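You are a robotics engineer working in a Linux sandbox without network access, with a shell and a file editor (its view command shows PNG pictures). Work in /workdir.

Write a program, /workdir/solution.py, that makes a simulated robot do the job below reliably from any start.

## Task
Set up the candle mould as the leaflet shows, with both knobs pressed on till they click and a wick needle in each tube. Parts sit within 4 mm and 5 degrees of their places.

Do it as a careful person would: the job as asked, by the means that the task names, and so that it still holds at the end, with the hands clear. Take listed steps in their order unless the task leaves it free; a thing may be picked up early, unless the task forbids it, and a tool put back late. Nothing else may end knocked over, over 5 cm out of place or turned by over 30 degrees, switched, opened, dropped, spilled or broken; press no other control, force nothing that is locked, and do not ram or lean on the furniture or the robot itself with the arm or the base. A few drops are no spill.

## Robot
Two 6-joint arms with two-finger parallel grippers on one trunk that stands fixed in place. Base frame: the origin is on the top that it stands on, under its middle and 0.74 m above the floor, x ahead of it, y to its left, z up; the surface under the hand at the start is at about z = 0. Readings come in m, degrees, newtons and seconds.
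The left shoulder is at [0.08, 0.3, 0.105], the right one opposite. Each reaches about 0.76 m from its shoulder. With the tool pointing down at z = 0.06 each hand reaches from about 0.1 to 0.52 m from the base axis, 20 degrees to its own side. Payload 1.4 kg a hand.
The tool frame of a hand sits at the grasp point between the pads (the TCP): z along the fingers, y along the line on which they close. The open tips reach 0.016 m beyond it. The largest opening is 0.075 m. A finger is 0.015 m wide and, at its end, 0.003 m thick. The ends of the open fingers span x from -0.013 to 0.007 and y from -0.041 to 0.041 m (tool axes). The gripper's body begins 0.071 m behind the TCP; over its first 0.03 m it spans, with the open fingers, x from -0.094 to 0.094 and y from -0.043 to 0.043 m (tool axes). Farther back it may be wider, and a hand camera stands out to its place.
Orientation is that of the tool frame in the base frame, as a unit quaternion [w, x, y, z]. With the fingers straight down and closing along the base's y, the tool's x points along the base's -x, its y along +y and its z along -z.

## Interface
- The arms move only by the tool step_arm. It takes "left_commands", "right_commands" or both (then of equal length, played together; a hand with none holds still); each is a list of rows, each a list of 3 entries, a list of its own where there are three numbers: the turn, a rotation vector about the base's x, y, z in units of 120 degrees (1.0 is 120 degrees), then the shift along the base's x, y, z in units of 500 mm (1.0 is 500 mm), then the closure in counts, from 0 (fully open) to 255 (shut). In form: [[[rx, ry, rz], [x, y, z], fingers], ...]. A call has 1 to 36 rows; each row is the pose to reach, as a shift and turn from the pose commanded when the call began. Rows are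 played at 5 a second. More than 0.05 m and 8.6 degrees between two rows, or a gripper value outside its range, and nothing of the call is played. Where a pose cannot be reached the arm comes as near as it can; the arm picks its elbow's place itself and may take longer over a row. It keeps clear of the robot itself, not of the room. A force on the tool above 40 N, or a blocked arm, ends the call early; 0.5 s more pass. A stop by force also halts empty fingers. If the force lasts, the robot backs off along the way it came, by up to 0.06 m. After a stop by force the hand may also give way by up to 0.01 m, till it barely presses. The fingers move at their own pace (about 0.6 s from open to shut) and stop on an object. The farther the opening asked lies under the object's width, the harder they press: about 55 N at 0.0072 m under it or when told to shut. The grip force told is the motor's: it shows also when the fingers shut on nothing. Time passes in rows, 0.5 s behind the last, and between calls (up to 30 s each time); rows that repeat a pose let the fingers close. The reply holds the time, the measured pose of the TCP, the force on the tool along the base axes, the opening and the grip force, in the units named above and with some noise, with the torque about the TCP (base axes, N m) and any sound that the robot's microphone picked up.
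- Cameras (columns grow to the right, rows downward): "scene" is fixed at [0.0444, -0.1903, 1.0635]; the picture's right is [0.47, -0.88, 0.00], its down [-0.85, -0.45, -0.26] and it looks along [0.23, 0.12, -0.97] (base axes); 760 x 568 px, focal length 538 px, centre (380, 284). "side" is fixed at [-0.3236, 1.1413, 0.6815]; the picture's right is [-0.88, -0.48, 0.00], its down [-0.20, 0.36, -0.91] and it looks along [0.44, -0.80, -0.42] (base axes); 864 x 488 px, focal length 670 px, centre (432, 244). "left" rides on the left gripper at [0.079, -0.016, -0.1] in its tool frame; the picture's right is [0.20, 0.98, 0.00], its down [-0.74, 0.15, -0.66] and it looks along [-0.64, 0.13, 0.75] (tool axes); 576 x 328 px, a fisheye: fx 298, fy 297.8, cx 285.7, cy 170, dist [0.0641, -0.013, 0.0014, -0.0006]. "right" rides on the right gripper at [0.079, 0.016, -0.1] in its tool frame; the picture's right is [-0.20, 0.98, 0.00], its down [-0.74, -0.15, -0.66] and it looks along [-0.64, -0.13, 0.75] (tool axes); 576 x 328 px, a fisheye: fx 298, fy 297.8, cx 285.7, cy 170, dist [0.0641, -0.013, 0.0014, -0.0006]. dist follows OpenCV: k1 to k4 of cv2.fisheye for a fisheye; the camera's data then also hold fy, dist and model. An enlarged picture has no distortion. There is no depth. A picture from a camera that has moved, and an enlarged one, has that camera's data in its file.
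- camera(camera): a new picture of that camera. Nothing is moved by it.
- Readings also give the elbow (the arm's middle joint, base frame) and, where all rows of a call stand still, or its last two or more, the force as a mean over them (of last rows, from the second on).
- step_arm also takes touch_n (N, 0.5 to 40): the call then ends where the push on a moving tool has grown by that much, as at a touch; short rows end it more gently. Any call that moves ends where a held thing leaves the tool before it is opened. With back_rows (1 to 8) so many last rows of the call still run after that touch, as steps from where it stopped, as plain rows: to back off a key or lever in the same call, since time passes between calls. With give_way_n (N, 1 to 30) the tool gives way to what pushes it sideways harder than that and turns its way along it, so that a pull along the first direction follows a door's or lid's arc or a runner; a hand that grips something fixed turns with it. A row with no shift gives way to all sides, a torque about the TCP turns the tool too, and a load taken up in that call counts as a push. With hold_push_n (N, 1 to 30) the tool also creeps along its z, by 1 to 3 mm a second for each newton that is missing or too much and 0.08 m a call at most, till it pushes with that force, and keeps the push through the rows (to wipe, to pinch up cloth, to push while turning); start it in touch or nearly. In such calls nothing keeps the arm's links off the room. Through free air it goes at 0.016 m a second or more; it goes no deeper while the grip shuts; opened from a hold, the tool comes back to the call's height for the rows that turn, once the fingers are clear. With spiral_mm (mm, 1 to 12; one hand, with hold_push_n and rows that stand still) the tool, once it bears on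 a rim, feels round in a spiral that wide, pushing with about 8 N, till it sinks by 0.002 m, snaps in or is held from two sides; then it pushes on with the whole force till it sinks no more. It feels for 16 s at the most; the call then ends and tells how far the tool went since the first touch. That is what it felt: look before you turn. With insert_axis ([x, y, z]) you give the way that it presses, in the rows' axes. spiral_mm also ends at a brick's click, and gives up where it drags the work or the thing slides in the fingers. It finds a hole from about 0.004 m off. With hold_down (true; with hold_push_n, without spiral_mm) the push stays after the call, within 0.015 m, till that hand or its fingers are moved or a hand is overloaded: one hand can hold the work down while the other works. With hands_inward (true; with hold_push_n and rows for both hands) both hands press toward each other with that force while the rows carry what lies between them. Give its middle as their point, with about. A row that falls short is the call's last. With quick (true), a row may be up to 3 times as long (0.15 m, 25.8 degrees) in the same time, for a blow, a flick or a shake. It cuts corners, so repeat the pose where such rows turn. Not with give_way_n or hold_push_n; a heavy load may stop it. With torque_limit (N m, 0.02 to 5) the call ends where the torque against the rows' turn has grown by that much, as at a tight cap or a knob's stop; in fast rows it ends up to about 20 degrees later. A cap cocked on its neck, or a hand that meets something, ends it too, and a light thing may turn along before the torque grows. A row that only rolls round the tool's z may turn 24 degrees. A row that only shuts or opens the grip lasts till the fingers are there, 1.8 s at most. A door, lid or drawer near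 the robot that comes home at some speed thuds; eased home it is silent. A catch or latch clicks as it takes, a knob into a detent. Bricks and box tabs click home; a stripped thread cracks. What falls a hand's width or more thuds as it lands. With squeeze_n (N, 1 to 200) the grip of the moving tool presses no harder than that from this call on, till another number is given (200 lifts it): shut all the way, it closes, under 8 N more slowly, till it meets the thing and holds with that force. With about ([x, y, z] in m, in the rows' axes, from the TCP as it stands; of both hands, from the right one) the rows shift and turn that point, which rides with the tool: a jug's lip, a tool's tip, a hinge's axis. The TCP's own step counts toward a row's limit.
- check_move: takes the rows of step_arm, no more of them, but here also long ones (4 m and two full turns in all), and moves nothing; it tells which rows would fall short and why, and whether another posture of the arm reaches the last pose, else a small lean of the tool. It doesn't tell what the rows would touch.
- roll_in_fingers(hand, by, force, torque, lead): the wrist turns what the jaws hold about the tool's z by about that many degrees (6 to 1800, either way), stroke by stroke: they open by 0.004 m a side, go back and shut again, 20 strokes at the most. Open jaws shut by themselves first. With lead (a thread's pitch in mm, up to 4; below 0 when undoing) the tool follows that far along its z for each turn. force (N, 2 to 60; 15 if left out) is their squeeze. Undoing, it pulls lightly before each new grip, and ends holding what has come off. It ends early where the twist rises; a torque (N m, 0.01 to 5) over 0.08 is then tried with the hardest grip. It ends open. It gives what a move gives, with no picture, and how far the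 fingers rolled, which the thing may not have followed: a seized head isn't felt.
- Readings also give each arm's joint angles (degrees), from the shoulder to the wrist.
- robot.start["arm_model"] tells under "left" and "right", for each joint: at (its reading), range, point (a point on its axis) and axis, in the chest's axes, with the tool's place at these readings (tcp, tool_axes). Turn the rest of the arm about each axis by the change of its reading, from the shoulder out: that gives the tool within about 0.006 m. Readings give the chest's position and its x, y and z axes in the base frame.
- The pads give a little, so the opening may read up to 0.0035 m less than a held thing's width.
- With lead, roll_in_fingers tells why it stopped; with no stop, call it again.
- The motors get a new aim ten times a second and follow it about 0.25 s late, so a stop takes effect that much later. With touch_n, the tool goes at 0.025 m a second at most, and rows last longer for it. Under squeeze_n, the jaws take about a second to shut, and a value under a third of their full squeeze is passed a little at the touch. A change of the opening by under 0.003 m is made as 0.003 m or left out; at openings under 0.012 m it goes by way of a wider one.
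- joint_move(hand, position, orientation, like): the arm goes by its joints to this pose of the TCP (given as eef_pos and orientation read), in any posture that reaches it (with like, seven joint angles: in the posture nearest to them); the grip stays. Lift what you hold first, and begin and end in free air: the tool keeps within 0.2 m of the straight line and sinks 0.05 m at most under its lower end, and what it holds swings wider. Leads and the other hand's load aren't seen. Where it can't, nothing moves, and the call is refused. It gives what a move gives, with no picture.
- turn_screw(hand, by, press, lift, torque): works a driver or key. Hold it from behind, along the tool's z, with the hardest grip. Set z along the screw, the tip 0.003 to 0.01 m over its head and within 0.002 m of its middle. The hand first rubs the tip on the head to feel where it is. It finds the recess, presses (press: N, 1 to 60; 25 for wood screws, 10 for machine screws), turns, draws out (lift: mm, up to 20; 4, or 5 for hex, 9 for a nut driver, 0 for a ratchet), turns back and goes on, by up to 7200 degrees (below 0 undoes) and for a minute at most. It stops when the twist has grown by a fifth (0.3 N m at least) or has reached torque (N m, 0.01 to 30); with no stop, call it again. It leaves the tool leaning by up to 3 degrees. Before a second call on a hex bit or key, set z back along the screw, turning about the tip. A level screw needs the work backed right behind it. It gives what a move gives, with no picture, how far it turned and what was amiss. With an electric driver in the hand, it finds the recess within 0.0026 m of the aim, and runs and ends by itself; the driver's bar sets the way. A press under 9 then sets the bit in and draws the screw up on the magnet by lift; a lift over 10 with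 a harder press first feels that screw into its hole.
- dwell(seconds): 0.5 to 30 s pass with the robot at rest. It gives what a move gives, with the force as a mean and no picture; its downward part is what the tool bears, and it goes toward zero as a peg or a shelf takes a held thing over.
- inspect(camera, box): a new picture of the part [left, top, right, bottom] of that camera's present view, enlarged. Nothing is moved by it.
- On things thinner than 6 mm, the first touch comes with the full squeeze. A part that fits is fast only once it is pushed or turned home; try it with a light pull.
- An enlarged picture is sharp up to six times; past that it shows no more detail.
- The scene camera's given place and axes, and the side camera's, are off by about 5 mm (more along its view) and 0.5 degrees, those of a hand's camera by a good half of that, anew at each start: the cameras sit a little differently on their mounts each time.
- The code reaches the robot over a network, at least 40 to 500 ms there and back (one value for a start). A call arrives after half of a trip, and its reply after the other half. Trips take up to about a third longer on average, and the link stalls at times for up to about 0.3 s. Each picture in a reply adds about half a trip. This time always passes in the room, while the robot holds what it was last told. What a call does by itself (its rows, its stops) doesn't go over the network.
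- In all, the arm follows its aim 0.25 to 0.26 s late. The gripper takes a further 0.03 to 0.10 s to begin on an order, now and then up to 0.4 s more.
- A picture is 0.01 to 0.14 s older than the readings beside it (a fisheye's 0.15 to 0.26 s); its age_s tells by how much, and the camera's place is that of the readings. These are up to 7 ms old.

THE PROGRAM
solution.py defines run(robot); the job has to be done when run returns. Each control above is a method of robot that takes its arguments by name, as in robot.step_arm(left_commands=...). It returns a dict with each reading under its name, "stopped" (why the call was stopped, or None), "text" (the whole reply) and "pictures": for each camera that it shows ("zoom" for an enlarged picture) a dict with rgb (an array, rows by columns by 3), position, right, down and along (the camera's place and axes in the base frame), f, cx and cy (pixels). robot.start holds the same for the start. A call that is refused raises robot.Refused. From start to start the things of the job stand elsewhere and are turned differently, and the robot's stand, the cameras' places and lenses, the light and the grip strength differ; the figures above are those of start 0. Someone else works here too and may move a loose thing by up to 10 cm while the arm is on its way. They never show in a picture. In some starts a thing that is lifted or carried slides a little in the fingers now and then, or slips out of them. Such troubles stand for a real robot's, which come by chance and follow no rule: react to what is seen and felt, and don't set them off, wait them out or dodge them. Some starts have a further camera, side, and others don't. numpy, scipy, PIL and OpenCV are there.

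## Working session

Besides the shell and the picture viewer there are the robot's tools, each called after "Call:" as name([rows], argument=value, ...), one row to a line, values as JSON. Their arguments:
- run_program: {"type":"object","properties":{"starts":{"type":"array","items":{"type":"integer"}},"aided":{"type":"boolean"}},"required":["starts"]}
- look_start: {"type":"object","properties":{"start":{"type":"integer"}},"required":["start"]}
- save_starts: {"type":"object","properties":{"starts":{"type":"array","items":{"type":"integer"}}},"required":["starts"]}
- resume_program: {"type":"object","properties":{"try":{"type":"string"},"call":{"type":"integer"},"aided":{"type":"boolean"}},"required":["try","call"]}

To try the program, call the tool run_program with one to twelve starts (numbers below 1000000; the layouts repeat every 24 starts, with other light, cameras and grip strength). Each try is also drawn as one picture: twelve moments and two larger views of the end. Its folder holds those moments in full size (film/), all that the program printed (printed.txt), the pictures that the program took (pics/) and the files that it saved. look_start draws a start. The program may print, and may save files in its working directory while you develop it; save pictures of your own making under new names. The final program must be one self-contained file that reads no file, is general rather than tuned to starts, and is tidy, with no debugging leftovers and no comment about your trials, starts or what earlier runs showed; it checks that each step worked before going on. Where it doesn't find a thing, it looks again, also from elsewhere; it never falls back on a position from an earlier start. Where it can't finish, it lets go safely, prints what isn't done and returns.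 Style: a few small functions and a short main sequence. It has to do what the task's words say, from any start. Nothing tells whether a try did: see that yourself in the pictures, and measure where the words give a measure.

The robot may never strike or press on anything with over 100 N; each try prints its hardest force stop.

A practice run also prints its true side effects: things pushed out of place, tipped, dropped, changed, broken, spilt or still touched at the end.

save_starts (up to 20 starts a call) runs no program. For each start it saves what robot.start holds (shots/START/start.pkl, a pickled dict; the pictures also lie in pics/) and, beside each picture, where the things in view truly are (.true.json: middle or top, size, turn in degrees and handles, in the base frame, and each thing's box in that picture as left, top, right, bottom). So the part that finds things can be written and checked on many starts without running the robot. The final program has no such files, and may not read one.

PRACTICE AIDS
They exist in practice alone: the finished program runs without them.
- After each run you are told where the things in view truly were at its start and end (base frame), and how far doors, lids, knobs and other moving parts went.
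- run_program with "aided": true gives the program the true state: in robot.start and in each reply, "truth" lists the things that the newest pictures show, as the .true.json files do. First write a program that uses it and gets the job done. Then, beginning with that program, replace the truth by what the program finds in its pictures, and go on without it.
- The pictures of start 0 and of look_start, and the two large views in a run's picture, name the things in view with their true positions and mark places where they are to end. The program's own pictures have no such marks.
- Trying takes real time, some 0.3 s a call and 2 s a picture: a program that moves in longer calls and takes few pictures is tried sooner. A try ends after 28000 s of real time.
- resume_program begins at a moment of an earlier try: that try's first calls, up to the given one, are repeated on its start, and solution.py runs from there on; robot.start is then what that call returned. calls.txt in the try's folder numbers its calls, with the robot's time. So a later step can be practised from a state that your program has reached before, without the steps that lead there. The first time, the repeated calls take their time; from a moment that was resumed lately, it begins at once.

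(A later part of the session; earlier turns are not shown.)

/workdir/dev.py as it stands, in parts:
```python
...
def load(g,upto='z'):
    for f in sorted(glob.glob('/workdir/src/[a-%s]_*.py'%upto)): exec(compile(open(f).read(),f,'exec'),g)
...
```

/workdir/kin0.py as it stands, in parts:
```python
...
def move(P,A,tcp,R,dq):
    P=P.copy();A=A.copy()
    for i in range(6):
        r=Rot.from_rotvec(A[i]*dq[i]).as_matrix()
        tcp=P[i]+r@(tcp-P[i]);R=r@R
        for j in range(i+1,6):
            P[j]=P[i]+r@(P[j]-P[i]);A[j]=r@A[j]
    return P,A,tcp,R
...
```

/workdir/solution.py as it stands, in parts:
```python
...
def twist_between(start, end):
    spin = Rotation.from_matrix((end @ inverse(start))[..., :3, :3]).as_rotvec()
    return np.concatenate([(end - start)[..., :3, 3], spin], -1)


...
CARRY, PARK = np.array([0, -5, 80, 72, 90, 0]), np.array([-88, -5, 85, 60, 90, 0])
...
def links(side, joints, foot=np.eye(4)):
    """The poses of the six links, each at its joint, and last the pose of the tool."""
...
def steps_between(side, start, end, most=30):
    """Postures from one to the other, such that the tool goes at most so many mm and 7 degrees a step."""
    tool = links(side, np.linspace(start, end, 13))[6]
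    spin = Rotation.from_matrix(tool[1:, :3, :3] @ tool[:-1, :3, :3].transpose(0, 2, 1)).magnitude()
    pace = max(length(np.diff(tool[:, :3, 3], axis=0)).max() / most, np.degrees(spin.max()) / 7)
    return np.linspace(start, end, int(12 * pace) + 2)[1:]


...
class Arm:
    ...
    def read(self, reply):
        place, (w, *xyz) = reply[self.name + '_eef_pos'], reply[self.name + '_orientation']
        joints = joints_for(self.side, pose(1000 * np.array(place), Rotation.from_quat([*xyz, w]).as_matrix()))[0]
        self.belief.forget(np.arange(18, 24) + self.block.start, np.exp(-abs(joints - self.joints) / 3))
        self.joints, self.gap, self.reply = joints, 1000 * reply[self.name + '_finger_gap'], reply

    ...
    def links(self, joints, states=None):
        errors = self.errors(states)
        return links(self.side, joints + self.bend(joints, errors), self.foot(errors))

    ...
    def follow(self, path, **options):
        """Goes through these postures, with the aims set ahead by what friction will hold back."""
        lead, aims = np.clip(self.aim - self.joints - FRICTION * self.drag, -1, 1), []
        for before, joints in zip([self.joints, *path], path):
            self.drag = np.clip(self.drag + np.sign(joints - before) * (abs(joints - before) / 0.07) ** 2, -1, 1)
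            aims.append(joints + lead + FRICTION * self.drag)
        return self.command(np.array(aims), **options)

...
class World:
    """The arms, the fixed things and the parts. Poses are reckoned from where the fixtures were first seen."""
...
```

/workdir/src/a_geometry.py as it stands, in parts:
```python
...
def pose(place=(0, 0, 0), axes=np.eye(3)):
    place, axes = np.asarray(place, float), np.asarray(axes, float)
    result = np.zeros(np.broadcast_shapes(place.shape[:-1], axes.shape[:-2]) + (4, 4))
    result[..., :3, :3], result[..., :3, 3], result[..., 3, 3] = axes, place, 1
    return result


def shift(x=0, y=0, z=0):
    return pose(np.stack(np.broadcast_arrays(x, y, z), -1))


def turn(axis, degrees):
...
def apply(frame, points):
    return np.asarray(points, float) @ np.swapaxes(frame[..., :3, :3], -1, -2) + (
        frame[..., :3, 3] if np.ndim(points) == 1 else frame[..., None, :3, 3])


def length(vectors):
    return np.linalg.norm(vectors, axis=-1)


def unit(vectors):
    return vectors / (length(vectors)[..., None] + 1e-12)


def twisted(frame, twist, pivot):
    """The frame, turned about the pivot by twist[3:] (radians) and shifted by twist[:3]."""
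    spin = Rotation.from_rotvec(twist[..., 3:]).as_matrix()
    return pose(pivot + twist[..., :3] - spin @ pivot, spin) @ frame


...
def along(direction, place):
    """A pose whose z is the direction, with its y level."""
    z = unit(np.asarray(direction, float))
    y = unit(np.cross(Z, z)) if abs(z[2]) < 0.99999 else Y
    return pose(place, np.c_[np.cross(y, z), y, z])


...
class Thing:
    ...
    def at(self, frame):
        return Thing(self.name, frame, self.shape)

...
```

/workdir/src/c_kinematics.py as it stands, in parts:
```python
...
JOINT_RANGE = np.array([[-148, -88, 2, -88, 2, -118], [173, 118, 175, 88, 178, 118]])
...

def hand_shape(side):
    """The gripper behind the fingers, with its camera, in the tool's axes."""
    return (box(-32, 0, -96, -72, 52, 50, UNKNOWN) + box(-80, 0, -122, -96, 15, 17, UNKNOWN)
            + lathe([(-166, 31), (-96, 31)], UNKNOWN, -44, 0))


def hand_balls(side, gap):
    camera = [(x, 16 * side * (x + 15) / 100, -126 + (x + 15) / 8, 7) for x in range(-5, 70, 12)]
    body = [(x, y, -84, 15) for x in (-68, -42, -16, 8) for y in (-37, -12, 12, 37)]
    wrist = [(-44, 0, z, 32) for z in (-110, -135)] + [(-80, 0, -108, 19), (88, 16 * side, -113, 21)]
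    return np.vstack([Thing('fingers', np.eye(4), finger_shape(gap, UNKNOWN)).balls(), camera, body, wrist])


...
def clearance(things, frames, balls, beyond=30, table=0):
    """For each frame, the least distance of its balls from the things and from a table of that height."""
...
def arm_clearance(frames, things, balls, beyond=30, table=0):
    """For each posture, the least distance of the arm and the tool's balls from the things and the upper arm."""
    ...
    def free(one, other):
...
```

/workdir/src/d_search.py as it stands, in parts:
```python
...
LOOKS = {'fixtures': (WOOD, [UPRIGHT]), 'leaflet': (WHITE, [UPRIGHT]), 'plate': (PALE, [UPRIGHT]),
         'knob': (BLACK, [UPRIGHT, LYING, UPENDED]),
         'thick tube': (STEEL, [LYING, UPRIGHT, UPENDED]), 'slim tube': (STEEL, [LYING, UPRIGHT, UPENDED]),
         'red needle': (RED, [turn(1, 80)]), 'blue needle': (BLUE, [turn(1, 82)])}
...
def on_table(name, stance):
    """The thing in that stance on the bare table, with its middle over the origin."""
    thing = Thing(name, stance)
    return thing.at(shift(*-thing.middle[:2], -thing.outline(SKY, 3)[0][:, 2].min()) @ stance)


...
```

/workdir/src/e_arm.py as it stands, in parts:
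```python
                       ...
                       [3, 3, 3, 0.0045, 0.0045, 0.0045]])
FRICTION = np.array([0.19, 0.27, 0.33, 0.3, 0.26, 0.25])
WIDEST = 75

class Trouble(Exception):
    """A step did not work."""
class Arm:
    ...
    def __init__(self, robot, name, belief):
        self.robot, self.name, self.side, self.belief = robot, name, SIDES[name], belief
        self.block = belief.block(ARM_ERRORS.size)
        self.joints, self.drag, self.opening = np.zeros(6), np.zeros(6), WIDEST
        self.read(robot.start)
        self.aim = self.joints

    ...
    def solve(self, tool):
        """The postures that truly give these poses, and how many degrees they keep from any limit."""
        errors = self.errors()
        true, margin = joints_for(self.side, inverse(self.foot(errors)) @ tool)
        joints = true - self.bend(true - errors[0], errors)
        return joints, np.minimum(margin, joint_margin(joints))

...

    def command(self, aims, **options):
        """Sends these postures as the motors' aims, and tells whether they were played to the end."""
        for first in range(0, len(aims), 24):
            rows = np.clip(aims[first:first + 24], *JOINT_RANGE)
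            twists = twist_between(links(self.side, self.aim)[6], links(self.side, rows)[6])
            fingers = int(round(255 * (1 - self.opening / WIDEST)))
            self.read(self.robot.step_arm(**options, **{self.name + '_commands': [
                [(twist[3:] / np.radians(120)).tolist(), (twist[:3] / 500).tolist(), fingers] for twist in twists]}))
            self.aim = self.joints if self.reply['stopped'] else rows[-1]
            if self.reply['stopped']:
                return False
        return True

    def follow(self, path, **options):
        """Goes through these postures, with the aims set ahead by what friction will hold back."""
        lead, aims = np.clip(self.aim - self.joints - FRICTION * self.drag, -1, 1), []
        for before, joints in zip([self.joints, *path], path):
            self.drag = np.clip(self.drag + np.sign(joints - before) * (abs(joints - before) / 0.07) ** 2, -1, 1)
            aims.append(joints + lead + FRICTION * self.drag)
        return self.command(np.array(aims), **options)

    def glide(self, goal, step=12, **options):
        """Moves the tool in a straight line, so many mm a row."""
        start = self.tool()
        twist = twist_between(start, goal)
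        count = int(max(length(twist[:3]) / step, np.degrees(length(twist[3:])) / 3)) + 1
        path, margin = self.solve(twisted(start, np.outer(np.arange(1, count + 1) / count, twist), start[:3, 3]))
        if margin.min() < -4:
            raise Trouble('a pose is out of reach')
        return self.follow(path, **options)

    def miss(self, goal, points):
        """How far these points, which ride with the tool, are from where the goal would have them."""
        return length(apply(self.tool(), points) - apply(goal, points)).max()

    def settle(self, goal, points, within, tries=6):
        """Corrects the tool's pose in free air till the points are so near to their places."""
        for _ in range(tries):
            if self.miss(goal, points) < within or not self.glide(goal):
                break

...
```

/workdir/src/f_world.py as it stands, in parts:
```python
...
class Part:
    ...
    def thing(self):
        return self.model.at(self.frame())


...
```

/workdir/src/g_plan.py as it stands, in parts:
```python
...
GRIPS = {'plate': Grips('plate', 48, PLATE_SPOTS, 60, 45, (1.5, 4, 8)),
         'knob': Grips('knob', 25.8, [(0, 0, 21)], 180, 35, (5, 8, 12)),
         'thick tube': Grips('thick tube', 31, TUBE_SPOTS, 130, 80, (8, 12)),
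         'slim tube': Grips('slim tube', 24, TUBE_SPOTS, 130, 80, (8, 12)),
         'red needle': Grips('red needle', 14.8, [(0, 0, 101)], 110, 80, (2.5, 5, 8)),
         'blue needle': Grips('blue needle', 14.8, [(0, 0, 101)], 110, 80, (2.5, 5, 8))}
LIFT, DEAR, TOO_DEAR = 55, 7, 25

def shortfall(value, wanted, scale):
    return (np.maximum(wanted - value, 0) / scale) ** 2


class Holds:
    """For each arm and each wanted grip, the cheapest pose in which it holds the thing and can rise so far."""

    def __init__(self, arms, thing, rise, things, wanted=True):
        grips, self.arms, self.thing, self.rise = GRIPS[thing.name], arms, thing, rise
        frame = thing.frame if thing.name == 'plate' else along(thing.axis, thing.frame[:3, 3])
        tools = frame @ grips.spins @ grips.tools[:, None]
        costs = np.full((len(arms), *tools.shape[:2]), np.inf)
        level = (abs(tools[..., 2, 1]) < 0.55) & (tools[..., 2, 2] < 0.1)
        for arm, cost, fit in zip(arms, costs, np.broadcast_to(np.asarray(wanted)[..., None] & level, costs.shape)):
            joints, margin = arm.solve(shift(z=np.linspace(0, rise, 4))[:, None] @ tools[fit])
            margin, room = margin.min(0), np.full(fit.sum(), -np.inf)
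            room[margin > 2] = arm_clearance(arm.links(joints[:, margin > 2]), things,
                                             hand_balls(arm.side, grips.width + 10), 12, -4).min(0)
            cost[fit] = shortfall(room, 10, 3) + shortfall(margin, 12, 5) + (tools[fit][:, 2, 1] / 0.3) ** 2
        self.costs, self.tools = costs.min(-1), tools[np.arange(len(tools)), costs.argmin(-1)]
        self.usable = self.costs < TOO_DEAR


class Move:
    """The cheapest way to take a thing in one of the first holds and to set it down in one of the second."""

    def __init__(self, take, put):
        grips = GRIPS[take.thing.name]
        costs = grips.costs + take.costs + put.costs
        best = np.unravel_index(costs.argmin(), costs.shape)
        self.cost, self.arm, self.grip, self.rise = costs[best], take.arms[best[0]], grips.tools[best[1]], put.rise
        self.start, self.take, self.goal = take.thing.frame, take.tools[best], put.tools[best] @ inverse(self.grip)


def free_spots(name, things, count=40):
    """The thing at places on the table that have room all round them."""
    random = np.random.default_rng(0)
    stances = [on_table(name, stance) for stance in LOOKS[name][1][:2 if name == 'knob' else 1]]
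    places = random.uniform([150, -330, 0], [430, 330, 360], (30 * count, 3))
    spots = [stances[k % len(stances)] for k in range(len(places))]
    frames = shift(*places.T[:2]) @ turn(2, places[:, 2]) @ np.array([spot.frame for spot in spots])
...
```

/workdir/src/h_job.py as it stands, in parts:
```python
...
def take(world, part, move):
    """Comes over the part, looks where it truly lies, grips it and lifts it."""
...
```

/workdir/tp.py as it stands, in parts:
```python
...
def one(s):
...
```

```bash
cd /workdir && python -c "
import pickle,numpy as np
np.set_printoptions(precision=2,suppress=True,linewidth=200)
L=pickle.load(open('runs/013_start3/exp6.pkl','rb'))[0]
for r in L[:24]: print('%.2f'%r[0],r[1:7]-r[0],r[7:])
print()
for r in L[-14:]: print('%.2f'%r[0],r[1:7]-r[0],r[7:])
"; sed -n 5,8p runs/013_start3/calls.txt | cut -c1-400
```

```text
0.00 [-0.24  0.17 -0.17  0.21 -0.31 -0.43] [-1.7 -1.4 -1.8]
0.12 [-0.36  0.   -0.14 -0.01 -0.41 -0.44] [-0.9  0.3  1. ]
0.24 [-0.2  -0.06 -0.16 -0.08 -0.4  -0.48] [ 0.2 -0.5 -0.5]
0.36 [-0.13 -0.19  0.13 -0.23 -0.16 -0.04] [1.7 0.5 0.4]
0.48 [-0.24 -0.21 -0.   -0.31 -0.26 -0.2 ] [ 0.  -0.2  1.7]
0.60 [-0.17 -0.3   0.23 -0.46 -0.38 -0.31] [-1.7 -0.3 -2.5]
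0.72 [-0.09 -0.02 -0.17  0.05 -0.26 -0.13] [-0.1 -0.3 -0.9]
0.84 [-0.21 -0.23 -0.09 -0.17 -0.38 -0.24] [-0.3 -0.4 -1.1]
0.96 [-0.13 -0.21  0.01 -0.23 -0.24 -0.29] [0.  0.2 0.3]
1.08 [-0.16 -0.26  0.02 -0.31 -0.27 -0.29] [-1.2 -0.3 -0.4]
1.20 [-0.07 -0.1   0.01 -0.05 -0.18 -0.23] [-0.7 -0.9 -0.9]
1.20 [-0.01 -0.12  0.01 -0.07 -0.02 -0.05] [-0.2  0.5 -1.2]
1.08 [ 0.02  0.04  0.08  0.07  0.06 -0.01] [-1.4 -0.4 -0.6]
0.96 [ 0.02 -0.08  0.47 -0.16  0.09  0.03] [ 0.1 -0.3  0.1]
0.84 [ 0.14  0.07  0.23 -0.06  0.05  0.25] [2.  1.8 0.9]
0.72 [ 0.12  0.2   0.3  -0.01  0.24  0.33] [-0.1  0.6 -1.2]
0.60 [ 0.04  0.27  0.16  0.15 -0.06  0.03] [ 1.4  0.2 -0.2]
0.48 [0.07 0.13 0.26 0.08 0.04 0.03] [-1.8 -2.  -1.1]
0.36 [ 0.04  0.16  0.14  0.1  -0.07  0.13] [1.6 0.  0.5]
0.24 [ 0.2  -0.01  0.34 -0.19  0.09  0.37] [ 1.8 -0.1  1.9]
0.12 [ 0.32  0.13  0.38 -0.11  0.17  0.4 ] [-1.9 -0.8 -0.6]
0.00 [ 0.1   0.06  0.49 -0.2  -0.03  0.32] [-1.5  0.  -1. ]
-0.12 [ 0.1   0.08  0.35  0.07  0.15 -0.05] [ 0.7 -0.3  0.1]
-0.24 [-0.08  0.26  0.29  0.15 -0.06  0.13] [ 0.9 -0.5  0.5]

-0.12 [-0.16 -0.3   0.16 -0.36 -0.23 -0.05] [1.2 1.4 0.7]
0.00 [-0.3  -0.28  0.23 -0.31 -0.4  -0.27] [-1.9 -1.5 -2.1]
0.00 [-0.16 -0.33  0.39 -0.34 -0.32 -0.15] [-0.6 -0.2  0.6]
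0.00 [-0.16 -0.33  0.39 -0.34 -0.32 -0.15] [ 0.7 -0.3 -0.7]
0.60 [-0.18 -0.52 -0.02 -0.39 -0.24 -0.39] [-0.4 -0.6 -1. ]
0.60 [-0.19 -0.27 -0.25 -0.05 -0.26 -0.21] [ 0.8 -0.5  0.1]
0.60 [-0.19 -0.27 -0.25 -0.05 -0.26 -0.21] [ 0.1  0.5 -0.2]
-0.60 [0.04 0.28 0.48 0.22 0.13 0.18] [-1.1 -2.2 -2.2]
-0.60 [-0.03  0.3   0.38  0.22 -0.06  0.05] [-0.3  0.2 -1.3]
-0.60 [ 0.    0.32  0.41  0.17 -0.05  0.08] [ 0.1 -0.3  0.2]
1.00 [-0.19 -0.71  0.03 -0.36 -0.22 -0.18] [-0.2 -0.1 -0.7]
1.00 [-0.19 -0.71  0.03 -0.36 -0.22 -0.18] [ 0.7  0.8 -0.1]
-1.00 [0.16 0.59 0.09 0.47 0.32 0.41] [-2.  -0.2 -1.8]
-1.00 [ 0.13  0.63 -0.05  0.58  0.3   0.38] [ 0.7 -0.5 -0.6]
5 7.6 s step_arm
6 8.7 s step_arm
7 9.8 s step_arm
8 10.9 s step_arm
```

```bash
cd /workdir && cat > exp7.py <<'EOF'

import pickle
def run(robot):
    w=World(robot);out=[]
    a=w.arms[1]
    q=np.array([-30,5,88,62,80,10.])
    a.follow(np.vstack([steps_between(a.side,a.joints,CARRY),steps_between(a.side,CARRY,q)]))
    P0=links(a.side,a.joints)[6];L=[];c=np.zeros(3)
    seq=[(0,0,0,1)]*2+[(0,0,-1,1)]*10+[(0,0,0,1)]*2+[(0,0,-.3,1)]*10+[(0,0,-1,3)]*8+[(.3,0,0,1)]*8+[(0,.3,0,1)]*8+[(0,0,3,1)]*3+[(0,0,-3,1)]*4+[(0,0,0,1)]*2
    for x,y,z,n in seq:
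        r=robot.step_arm(right_commands=[[[0,0,0],[x/500,y/500,z/500],0]]*n);a.read(r);c=c+[x,y,z]
        t=twist_between(P0,links(a.side,a.joints)[6]);L.append(np.r_[x,y,z,n,t[:3]-c,np.degrees(t[3:]),r['right_joint angles'][:6] if 'right_joint angles' in r else 0])
    np.set_printoptions(precision=2,suppress=True,linewidth=200)
    open('o.txt','w').write('\n'.join(str(l) for l in L)+'\n'+r['text']+str(r['right_orientation'])+str(r['right_eef_pos']))
EOF
cat src/[a-g]_*.py exp7.py > solution.py
```

```text
(no output)
```

Call:
run_program(starts=[3], aided=true)

```text
start 3: the program ran to its end; ended at 70 s after 58 calls; force stops 0; side effects: none; picture: runs/014_start3/film.png
truly, at the start (base frame, m): rack plate middle [0.228, 0.1, 0.018], turned -90.0 degrees; slim mould tube middle [0.308, 0.392, 0.067], turned -90.0 degrees; blue wick needle middle [0.346, -0.13, 0.062], turned -90.0 degrees; slim mould tube middle [0.308, 0.328, 0.067], turned -90.0 degrees; blue wick needle middle [0.346, -0.194, 0.062], turned -90.0 degrees; thick mould tube middle [0.335, 0.262, 0.016], turned 90.0 degrees; red wick needle middle [0.299, -0.059, 0.011], turned -110.0 degrees; thick mould tube middle [0.458, 0.2, 0.016], turned -175.0 degrees; red wick needle middle [0.52, -0.204, 0.011], turned -116.0 degrees; black knob middle [0.147, 0.164, 0.015], turned 153.0 degrees; black knob middle [0.463, -0.038, 0.015], turned 3.0 degrees; candle mould leaflet middle [0.633, 0.134, 0.133], turned -90.0 degrees
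truly, at the end (base frame, m): rack plate middle [0.228, 0.1, 0.018], turned -90.0 degrees; slim mould tube middle [0.308, 0.392, 0.067], turned -90.0 degrees; blue wick needle middle [0.346, -0.13, 0.062], turned -90.0 degrees; slim mould tube middle [0.308, 0.328, 0.067], turned -90.0 degrees; blue wick needle middle [0.346, -0.194, 0.062], turned -90.0 degrees; thick mould tube middle [0.335, 0.262, 0.016], turned 90.0 degrees; red wick needle middle [0.299, -0.059, 0.011], turned -110.0 degrees; thick mould tube middle [0.458, 0.2, 0.016], turned -175.0 degrees; red wick needle middle [0.52, -0.204, 0.011], turned -116.0 degrees; black knob middle [0.147, 0.164, 0.015], turned 153.0 degrees; black knob middle [0.463, -0.038, 0.015], turned 3.0 degrees; candle mould leaflet middle [0.633, 0.134, 0.133], turned -90.0 degrees
```

```bash
cd /workdir && cat runs/014_start3/o.txt | cut -c1-130
```

```text
[  0.     0.     0.     1.    -0.3   -0.3   -0.     0.04   0.11   0.01 -30.     5.1    0.    87.8   62.3   80.  ]
[  0.     0.     0.     1.    -0.3   -0.3   -0.     0.04   0.11   0.01 -30.     5.1    0.    87.8   62.3   80.  ]
[  0.     0.    -1.     1.    -0.1   -0.8   -0.     0.04   0.11   0.01 -30.     5.1    0.    88.    62.1   80.  ]
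[  0.     0.    -1.     1.     0.    -0.8   -0.7    0.04   0.11   0.01 -30.     5.1    0.    88.5   61.7   80.  ]
[  0.     0.    -1.     1.     0.    -0.7   -1.1    0.04   0.11   0.01 -30.     5.1    0.    88.7   61.4   80.  ]
[  0.     0.    -1.     1.     0.1   -1.    -1.2    0.04   0.11   0.01 -30.     5.1    0.    89.    61.2   80.  ]
[  0.     0.    -1.     1.     0.1   -1.    -0.3    0.06   0.11  -0.1  -30.     5.1    0.    89.    61.2   80.  ]
[  0.     0.    -1.     1.     0.1   -0.6   -1.8    0.12   0.22  -0.2  -30.     5.1    0.    89.6   60.8   80.  ]
[  0.     0.    -1.     1.     0.3   -0.6   -1.8    0.12   0.22  -0.2  -30.     5.1    0.    89.8   60.6   80.  ]
[  0.     0.    -1.     1.     0.5   -1.    -1.5    0.12   0.22  -0.2  -30.     5.1    0.    89.9   60.4   80.  ]
[  0.     0.    -1.     1.     0.5   -0.9   -1.8    0.16   0.33  -0.19 -30.1    5.1    0.    90.2   60.1   79.9 ]
[  0.     0.    -1.     1.     0.3   -1.4   -1.7    0.19   0.33  -0.3  -30.1    5.     0.    90.5   59.9   79.9 ]
[  0.     0.     0.     1.     0.2   -1.1   -2.2    0.19   0.33  -0.3  -30.1    5.1    0.    90.6   59.9   79.9 ]
[  0.     0.     0.     1.     0.2   -1.1   -2.2    0.19   0.33  -0.3  -30.1    5.1    0.    90.6   59.9   79.9 ]
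[  0.     0.    -0.3    1.     0.6   -1.3   -2.2    0.19   0.33  -0.3  -30.1    5.1    0.    90.6   59.7   79.9 ]
[  0.     0.    -0.3    1.     0.5   -1.3   -1.9    0.19   0.33  -0.3  -30.1    5.1    0.    90.6   59.7   79.9 ]
[  0.     0.    -0.3    1.     0.5   -1.3   -1.6    0.29   0.3   -0.27 -30.1    5.1    0.    90.7   59.7   79.9 ]
[  0.     0.    -0.3    1.    -0.    -1.5   -3.1    0.33   0.4   -0.27 -30.2    5.     0.    91.1   59.4   79.9 ]
[  0.     0.    -0.3    1.     0.1   -1.4   -2.8    0.33   0.4   -0.27 -30.1    5.1    0.    91.    59.5   79.9 ]
[  0.     0.    -0.3    1.    -0.1   -1.5   -3.6    0.29   0.3   -0.27 -30.2    5.     0.    91.3   59.3   79.9 ]
[  0.     0.    -0.3    1.    -0.1   -1.4   -3.4    0.29   0.3   -0.27 -30.2    5.1    0.    91.3   59.3   79.9 ]
[  0.     0.    -0.3    1.    -0.1   -1.4   -3.1    0.29   0.3   -0.27 -30.2    5.1    0.    91.3   59.3   79.9 ]
[  0.     0.    -0.3    1.    -0.1   -1.4   -2.8    0.29   0.3   -0.27 -30.2    5.1    0.    91.3   59.3   79.9 ]
[  0.     0.    -0.3    1.    -0.1   -1.4   -2.5    0.29   0.3   -0.27 -30.2    5.1    0.    91.3   59.3   79.9 ]
[  0.     0.    -1.     3.     0.4   -1.1   -2.6    0.29   0.3   -0.27 -30.1    5.     0.    91.5   59.    79.9 ]
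[  0.     0.    -1.     3.     0.1   -1.5   -2.7    0.43   0.37  -0.24 -30.2    5.1    0.    91.8   58.7   79.8 ]
[  0.     0.    -1.     3.     0.1   -1.5   -1.8    0.43   0.37  -0.24 -30.2    5.     0.    91.8   58.7   79.8 ]
[  0.     0.    -1.     3.     0.    -1.2   -3.2    0.43   0.37  -0.24 -30.2    5.     0.    92.4   58.2   79.8 ]
[  0.     0.    -1.     3.    -0.1   -1.3   -3.     0.49   0.48  -0.34 -30.2    5.     0.    92.6   58.1   79.8 ]
[  0.     0.    -1.     3.     0.4   -1.2   -3.2    0.33   0.4   -0.27 -30.1    5.     0.    92.9   57.8   79.8 ]
[  0.     0.    -1.     3.     0.6   -1.4   -3.1    0.33   0.4   -0.27 -30.1    5.     0.    93.1   57.5   79.8 ]
[  0.     0.    -1.     3.     0.2   -1.4   -3.6    0.33   0.4   -0.27 -30.2    4.9    0.    93.6   57.2   79.8 ]
[  0.3    0.     0.     1.    -0.1   -1.4   -3.6    0.33   0.4   -0.27 -30.2    4.9    0.    93.6   57.2   79.8 ]
[  0.3    0.     0.     1.    -0.4   -1.4   -3.6    0.33   0.4   -0.27 -30.2    4.9    0.    93.6   57.2   79.8 ]
[  0.3    0.     0.     1.    -0.5   -0.9   -3.6    0.33   0.4   -0.27 -30.1    4.9    0.    93.6   57.2   79.8 ]
[  0.3    0.     0.     1.    -0.6   -0.5   -3.6    0.33   0.4   -0.27 -30.     4.9    0.    93.5   57.2   79.8 ]
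[  0.3    0.     0.     1.    -0.8   -0.4   -3.6    0.33   0.4   -0.27 -30.     4.9    0.    93.5   57.2   79.8 ]
[  0.3    0.     0.     1.    -1.2   -0.6   -3.5    0.33   0.4   -0.27 -30.     4.9    0.    93.5   57.2   79.8 ]
[  0.3    0.     0.     1.    -1.5   -0.6   -3.5    0.33   0.4   -0.27 -30.     4.9    0.    93.5   57.2   79.8 ]
[  0.3    0.     0.     1.    -0.8   -1.3   -2.9    0.37   0.26  -0.14 -30.     5.1    0.    93.2   57.2   79.8 ]
[  0.     0.3    0.     1.    -0.7   -1.6   -2.9    0.37   0.26  -0.14 -30.     5.1    0.    93.2   57.2   79.8 ]
[  0.     0.3    0.     1.    -0.6   -1.6   -2.9    0.37   0.26  -0.14 -30.     5.1    0.    93.2   57.2   79.8 ]
[  0.     0.3    0.     1.    -0.7   -2.2   -2.8    0.37   0.26  -0.14 -30.     5.1    0.    93.2   57.2   79.8 ]
[  0.     0.3    0.     1.    -0.4   -1.6   -2.9    0.4    0.24  -0.28 -29.9    5.1    0.    93.3   57.2   79.8 ]
[  0.     0.3    0.     1.    -0.4   -1.9   -2.9    0.4    0.24  -0.28 -29.9    5.1    0.    93.3   57.2   79.8 ]
[  0.     0.3    0.     1.    -0.4   -2.2   -2.9    0.4    0.24  -0.28 -29.9    5.1    0.    93.3   57.2   79.8 ]
[  0.     0.3    0.     1.    -0.4   -2.5   -3.     0.4    0.24  -0.28 -29.9    5.1    0.    93.3   57.2   79.8 ]
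[  0.     0.3    0.     1.    -0.3   -2.2   -3.2    0.5    0.22  -0.22 -29.9    5.1    0.    93.3   57.2   79.8 ]
[  0.     0.     3.     1.    -0.1   -1.5   -5.1    0.5    0.22  -0.22 -29.7    5.     0.    93.1   57.4   79.8 ]
[  0.     0.     3.     1.     0.3   -2.    -3.4    0.37   0.13  -0.29 -29.8    5.1    0.    92.1   58.1   79.8 ]
[  0.     0.     3.     1.     0.5   -1.3   -3.2    0.47   0.09  -0.26 -29.7    5.1    0.    91.4   58.8   79.8 ]
[  0.     0.    -3.     1.     0.8   -1.6   -1.9    0.41  -0.02  -0.16 -29.7    5.1    0.    91.7   58.4   79.8 ]
[  0.     0.    -3.     1.    -0.1   -1.3   -2.3    0.5    0.22  -0.22 -29.7    5.1    0.    92.5   58.    79.8 ]
[  0.     0.    -3.     1.     0.3   -1.7   -2.4    0.5    0.22  -0.22 -29.7    5.     0.    93.2   57.3   79.8 ]
[  0.     0.    -3.     1.     0.1   -1.9   -2.9    0.5    0.22  -0.22 -29.8    5.     0.    94.    56.5   79.8 ]
[  0.     0.     0.     1.    -0.    -1.5   -3.1    0.5    0.22  -0.22 -29.7    5.     0.    94.1   56.5   79.8 ]
[  0.     0.     0.     1.    -0.    -1.5   -3.1    0.5    0.22  -0.22 -29.7    5.     0.    94.1   56.5   79.8 ]
time_s: 69.7
left_eef_pos: [0.3946, 0.2965, 0.1171]
left_orientation: [-0.012, 0.0, 1.0, -0.002]
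left_force: [-0.9, 0.9, 0.1]
left_mean force: [0.12, -0.11, -0.03]
left_moment: [0.01, -0.01, -0.02]
left_finger_gap: 0.0749
left_gripper_force: 0.0
left_joint angles: [0.4, 25.1, 0.0, 75.9, 80.3, 89.7, 0.4]
left_elbow: [0.1921, 0.2989, 0.3441]
right_eef_pos: [0.3848, -0.4426, 0.1557]
right_orientation: [0.223, 0.317, 0.921, 0.05]
right_force: [1.0, -0.5, 0.8]
right_mean force: [0.27, -0.3, 0.33]
right_moment: [-0.02, 0.02, -0.04]
right_finger_gap: 0.0749
right_gripper_force: 0.0
right_joint angles: [-29.7, 5.0, 0.0, 94.1, 56.5, 79.8, 10.5]
right_elbow: [0.0971, -0.3209, 0.3681]
right joints allow a turn about the tool's z of: [110.0, -130.0]
chest position: [-0.0, 0.0001, 0.105]
chest axes: [[1.0, 0.0, 0.0], [0.0, 1.0, 0.0], [0.0, 0.0, 1.0]][0.223, 0.317, 0.921, 0.05][0.3848, -0.4426, 0.1557]
```

```bash
cd /workdir && cp -r src src_v1 && python - <<'EOF'
import re
p='src/e_arm.py';s=open(p).read()
s=s.replace("FRICTION = np.array([0.19, 0.27, 0.33, 0.3, 0.26, 0.25])\n","")
s=s.replace("self.joints, self.drag, self.opening = np.zeros(6), np.zeros(6), WIDEST","self.joints, self.lead, self.drag, self.opening = np.zeros(6), np.zeros(6), 0, WIDEST")
s=s[:s.index("    def command(self")]+'''    def command(self, aims, **options):
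        """Sends these postures as the motors' aims."""
        for first in range(0, len(aims), 24):
            rows = np.clip(aims[first:first + 24], *JOINT_RANGE)
            twists = twist_between(links(self.side, self.aim)[6], links(self.side, rows)[6])
            fingers = int(round(255 * (1 - self.opening / WIDEST)))
            self.read(self.robot.step_arm(**options, **{self.name + '_commands': [
                [(twist[3:] / np.radians(120)).tolist(), (twist[:3] / 500).tolist(), fingers] for twist in twists]}))
            self.aim = self.joints + self.lead if self.reply['stopped'] else rows[-1]
            if self.reply['stopped']:
                raise Trouble(f'the {self.name} arm was stopped: {self.reply["stopped"]}')

    def follow(self, path, gain=0.7):
        """Goes through these postures, and learns how far the aims have to lead the soft joints."""
        for change in np.diff(np.r_[self.joints[0], path[:, 0]]):
            self.drag = np.clip(self.drag + np.sign(change) * (change / 0.15) ** 2, -1, 1)
        self.command(path + self.lead)
        lead = self.lead + gain * (path[-1] - self.joints)
        self.lead = np.clip(lead, -1.5, 1.5)
        self.aim = self.aim + self.lead - lead

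    def reach(self, tool, gain=0.7):
        joints, margin = self.solve(tool)
        if margin < -4:
            raise Trouble('a pose is out of reach')
        self.follow(steps_between(self.side, self.aim - self.lead, joints, 15), gain)

    def glide(self, goal, step=12, gain=0.7):
        """Moves the tool in a straight line, so many mm a call. Where it is held back, it eases off and says so."""
        start = self.tool()
        twist, leads = twist_between(start, goal), []
        count = int(max(length(twist[:3]) / step, np.degrees(length(twist[3:])) / 4)) + 1
        for tool in twisted(start, np.outer(np.arange(1, count + 1) / count, twist), start[:3, 3]):
            leads.append(self.lead)
            self.reach(tool, gain)
            if (tool - self.tool())[:3, 3] @ unit(twist[:3]) < 4:
                leads = []
            elif len(leads) == 2:
                self.lead = leads[0]
                self.reach(self.tool(), 0)
                return False
        return True

    def miss(self, goal, points=np.zeros((1, 3))):
        """How far these points, which ride with the tool, are from where the goal would have them."""
        return length(apply(self.tool(), points) - apply(goal, points)).max()

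    def settle(self, goal, within, tries, points=np.zeros((1, 3))):
        """Corrects the tool's pose in free air till the points are so near to their places."""
        for _ in range(tries):
            if self.miss(goal, points) > within:
                self.reach(goal, 0.5)

    def set_fingers(self, opening):
        self.opening = np.clip(opening, 0, WIDEST)
        self.command(np.array([self.aim] * 2))
'''
open(p,'w').write(s)

p='src/g_plan.py';s=open(p).read()
s=s[:s.index("def shortfall")]+'''def shortfall(value, wanted, scale):
    return (np.maximum(wanted - value, 0) / scale) ** 2


def way_up(thing, things):
    """How far the thing has to rise to come free, and whether something lies over it."""
    heights = np.arange(0, 125, 5)
    room = clearance(things, shift(z=heights) @ thing.frame, thing.balls(), table=-1e3)
    rise = max(LIFT, heights[np.argmax(room > 8)])
    return rise, room[0] > -8 and room[heights <= rise].min() < min(room[0], 0) - 4


class Holds:
    """For each arm and grip, the cheapest pose in which the hand holds the thing and can lift it free.

    wanted marks the pairs of arm and grip that are worth working out; with held, that grip is the only one.
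    """

    def __init__(self, arms, thing, things, wanted=True, held=None):
        self.arms, self.thing, self.things, grips = arms, thing, things, GRIPS[thing.name]
        self.grips, self.grip_costs = (grips.tools, grips.costs) if held is None else (held[None], np.zeros(1))
        self.rise, covered = way_up(thing, things)
        frame = thing.frame if thing.name == 'plate' else along(thing.axis, thing.frame[:3, 3])
        tools = frame @ grips.spins @ self.grips[:, None]
        costs = np.full((len(arms), *tools.shape[:2]), np.inf)
        level = (abs(tools[..., 2, 1]) < 0.55) & (tools[..., 2, 2] < 0.1) & (not covered)
        for arm, cost, fit in zip(arms, costs, np.broadcast_to(np.asarray(wanted)[..., None] & level, costs.shape)):
            cost[fit] = self.rate(arm, tools[fit])
        self.costs, self.tools = costs.min(-1), tools[np.arange(len(tools)), costs.argmin(-1)]
        self.usable, self.cheapest = self.costs < TOO_DEAR, (self.costs + self.grip_costs).min()

    def rate(self, arm, tools):
        """What speaks against each pose: too little room, joints near their limits, a slant, a blocked view."""
        joints, margin = arm.solve(shift(z=np.linspace(0, self.rise, 4))[:, None] @ tools)
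        margin, costs = margin.min(0), np.full(len(tools), np.inf)
        reached = margin > 2
        tools, balls = tools[reached], hand_balls(arm.side, GRIPS[self.thing.name].width + 10)
        room = arm_clearance(arm.links(joints[:, reached]), self.things, balls, 12, -4).min(0)
        sight = np.linspace(tools[:, :3, 3], apply(tools, camera_place(arm.side)) + 40 * Z, 12)[2:]
        view = clearance(self.things, pose(sight), np.zeros((1, 4)), 10, -1e3).min(0)
        costs[reached] = (shortfall(room, 10, 3) + shortfall(margin[reached], 12, 5) + (tools[:, 2, 1] / 0.3) ** 2
                          + np.minimum(shortfall(view, 9, 5), 5))
        return costs


class Move:
    """The cheapest way to take a thing in one of the first holds and to set it down in one of the second."""

    def __init__(self, take, put):
        costs = take.grip_costs + take.costs + put.costs
        best = np.unravel_index(costs.argmin(), costs.shape)
        self.cost, self.arm, self.grip = costs[best], take.arms[best[0]], take.grips[best[1]]
        self.start, self.tool, self.rise, self.target = take.thing, take.tools[best], take.rise, put.thing


def free_spots(name, things, count=60):
    """The thing at places on the table that have room all round them."""
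    random = np.random.default_rng(len(things))
    stances = [on_table(name, stance) for stance in LOOKS[name][1][:2 if name == 'knob' else 1]]
    places = random.uniform([150, -380, 0], [450, 380, 360], (30 * count, 3))
    spots = [stances[k % len(stances)] for k in range(len(places))]
    frames = shift(*places.T[:2]) @ turn(2, places[:, 2]) @ np.array([spot.frame for spot in spots])
    room = clearance(things, frames, stances[0].balls(), 60, -1e3)
    return [stances[0].at(frames[k]) for k in np.argsort(-np.minimum(room, 45), kind='stable')[:count] if room[k] > 15]


def detour(take, put, things):
    """The first of two moves that bring a thing to its goal by way of the table, with the cost of both."""
    options = []
    for spot in free_spots(take.thing.name, things):
        between = Holds(take.arms, spot, things, take.usable | put.usable)
        options.append(Move(take, between))
        options[-1].cost += Move(between, put).cost
        if options[-1].cost < take.cheapest + put.cheapest + 4:
            break
    return min(options, key=lambda move: move.cost, default=None)
'''
open(p,'w').write(s)

p='src/c_kinematics.py';s=open(p).read()
s=s.replace('''def hand_shape(side):''','''def camera_place(side):
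    return np.array([79, 16 * side, -100])


def hand_shape(side):''')
open(p,'w').write(s)
EOF
cat tp.py; grep -n "def world_of" -A12 exp3.py | head -30
```

```text
from dev import *;load(globals(),'g')
class R: start={h+k:v for h,y in(('left',.3),('right',-.3)) for k,v in(('_eef_pos',[.395,y,.12]),('_orientation',[0,0,1,0]),('_finger_gap',.075))}
SL=[('plate',0,74,40)]+[('knob',y,86,35) for y in(108,-108)]+[('thick tube',y,8,90) for y in(24,-24)]+[('slim tube',y,8,90) for y in(69,-69)]+[('red needle',y,41,97) for y in(24,-24)]+[('blue needle',y,41,97) for y in(69,-69)]
def one(s):
    W=true_world(globals(),s);B=Belief();arms=[Arm(R,h,B) for h in SIDES];o=W[0].frame;out='%2d'%s;t0=time.time()
    fixed=[w for w in W if w.name not in GRIPS]+stand_things();loose=[w for w in W if w.name in GRIPS];done=[]
    for n,y,z,rise in SL:
        c=[w for w in loose if w.name==n]
        if not c: out+=' %s?'%n[:2];continue
        M=[Move(arms,t,o@shift(0,y,z),rise,fixed+done+[w for w in loose if w is not t]) for t in c];k=np.argmin([m.cost for m in M]);m=M[k]
        out+=' %s:%.0f'%(n[:2],m.cost)+('%s%+.0f'%(m.arm.name[0],np.degrees(np.arctan2(-m.grip[:2,2].sum(),-m.grip[2,2]))) if m.cost<1e9 else '')
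        loose.remove(c[k]);done.append(Thing(n,o@shift(0,y,z)))
    return out+' t%.0f'%(time.time()-t0)
if __name__=='__main__':
    from multiprocessing import Pool
    print({k:len(g.tools) for k,g in GRIPS.items()})
    for o in Pool(2).imap(one,[int(a) for a in sys.argv[1:]] or range(24)): print(o,flush=True)
4:def world_of(T):
5-    sl=np.mean([t['centre'] for t in T if t['name'].startswith('slim')],0)*1000;R=shift(sl[0]+21,sl[1]-260,0)
6-    out=[Thing('base',R),Thing('tube holder',R@shift(11,260)),Thing('needle holder',R@shift(50,-260)),Thing('plate rest',R@shift(-102))]
7-    for t in T:
8-        c=np.array(t['centre'])*1000
9-        if t['name'] not in KIND: out.append(Thing('leaflet',shift(c[0],c[1])@turn(2,t['yaw']+90)));continue
10-        n=KIND[t['name']]
11-        F=turn(2,t['yaw']+90) if n=='plate' else turn(2,t['yaw'])@turn(0,t['tilt'])
12-        out.append(Thing(n,shift(*c)@F@shift(0,0,-t['size'][2]*500)))
13-    return out
14-class A:
15-    def __init__(s,robot,h):
16-        s.r=robot;s.h=h;s.side=SIDES[h];s.read(robot.start);s.aim=links(s.side,s.q)[6];s.grip=0
```

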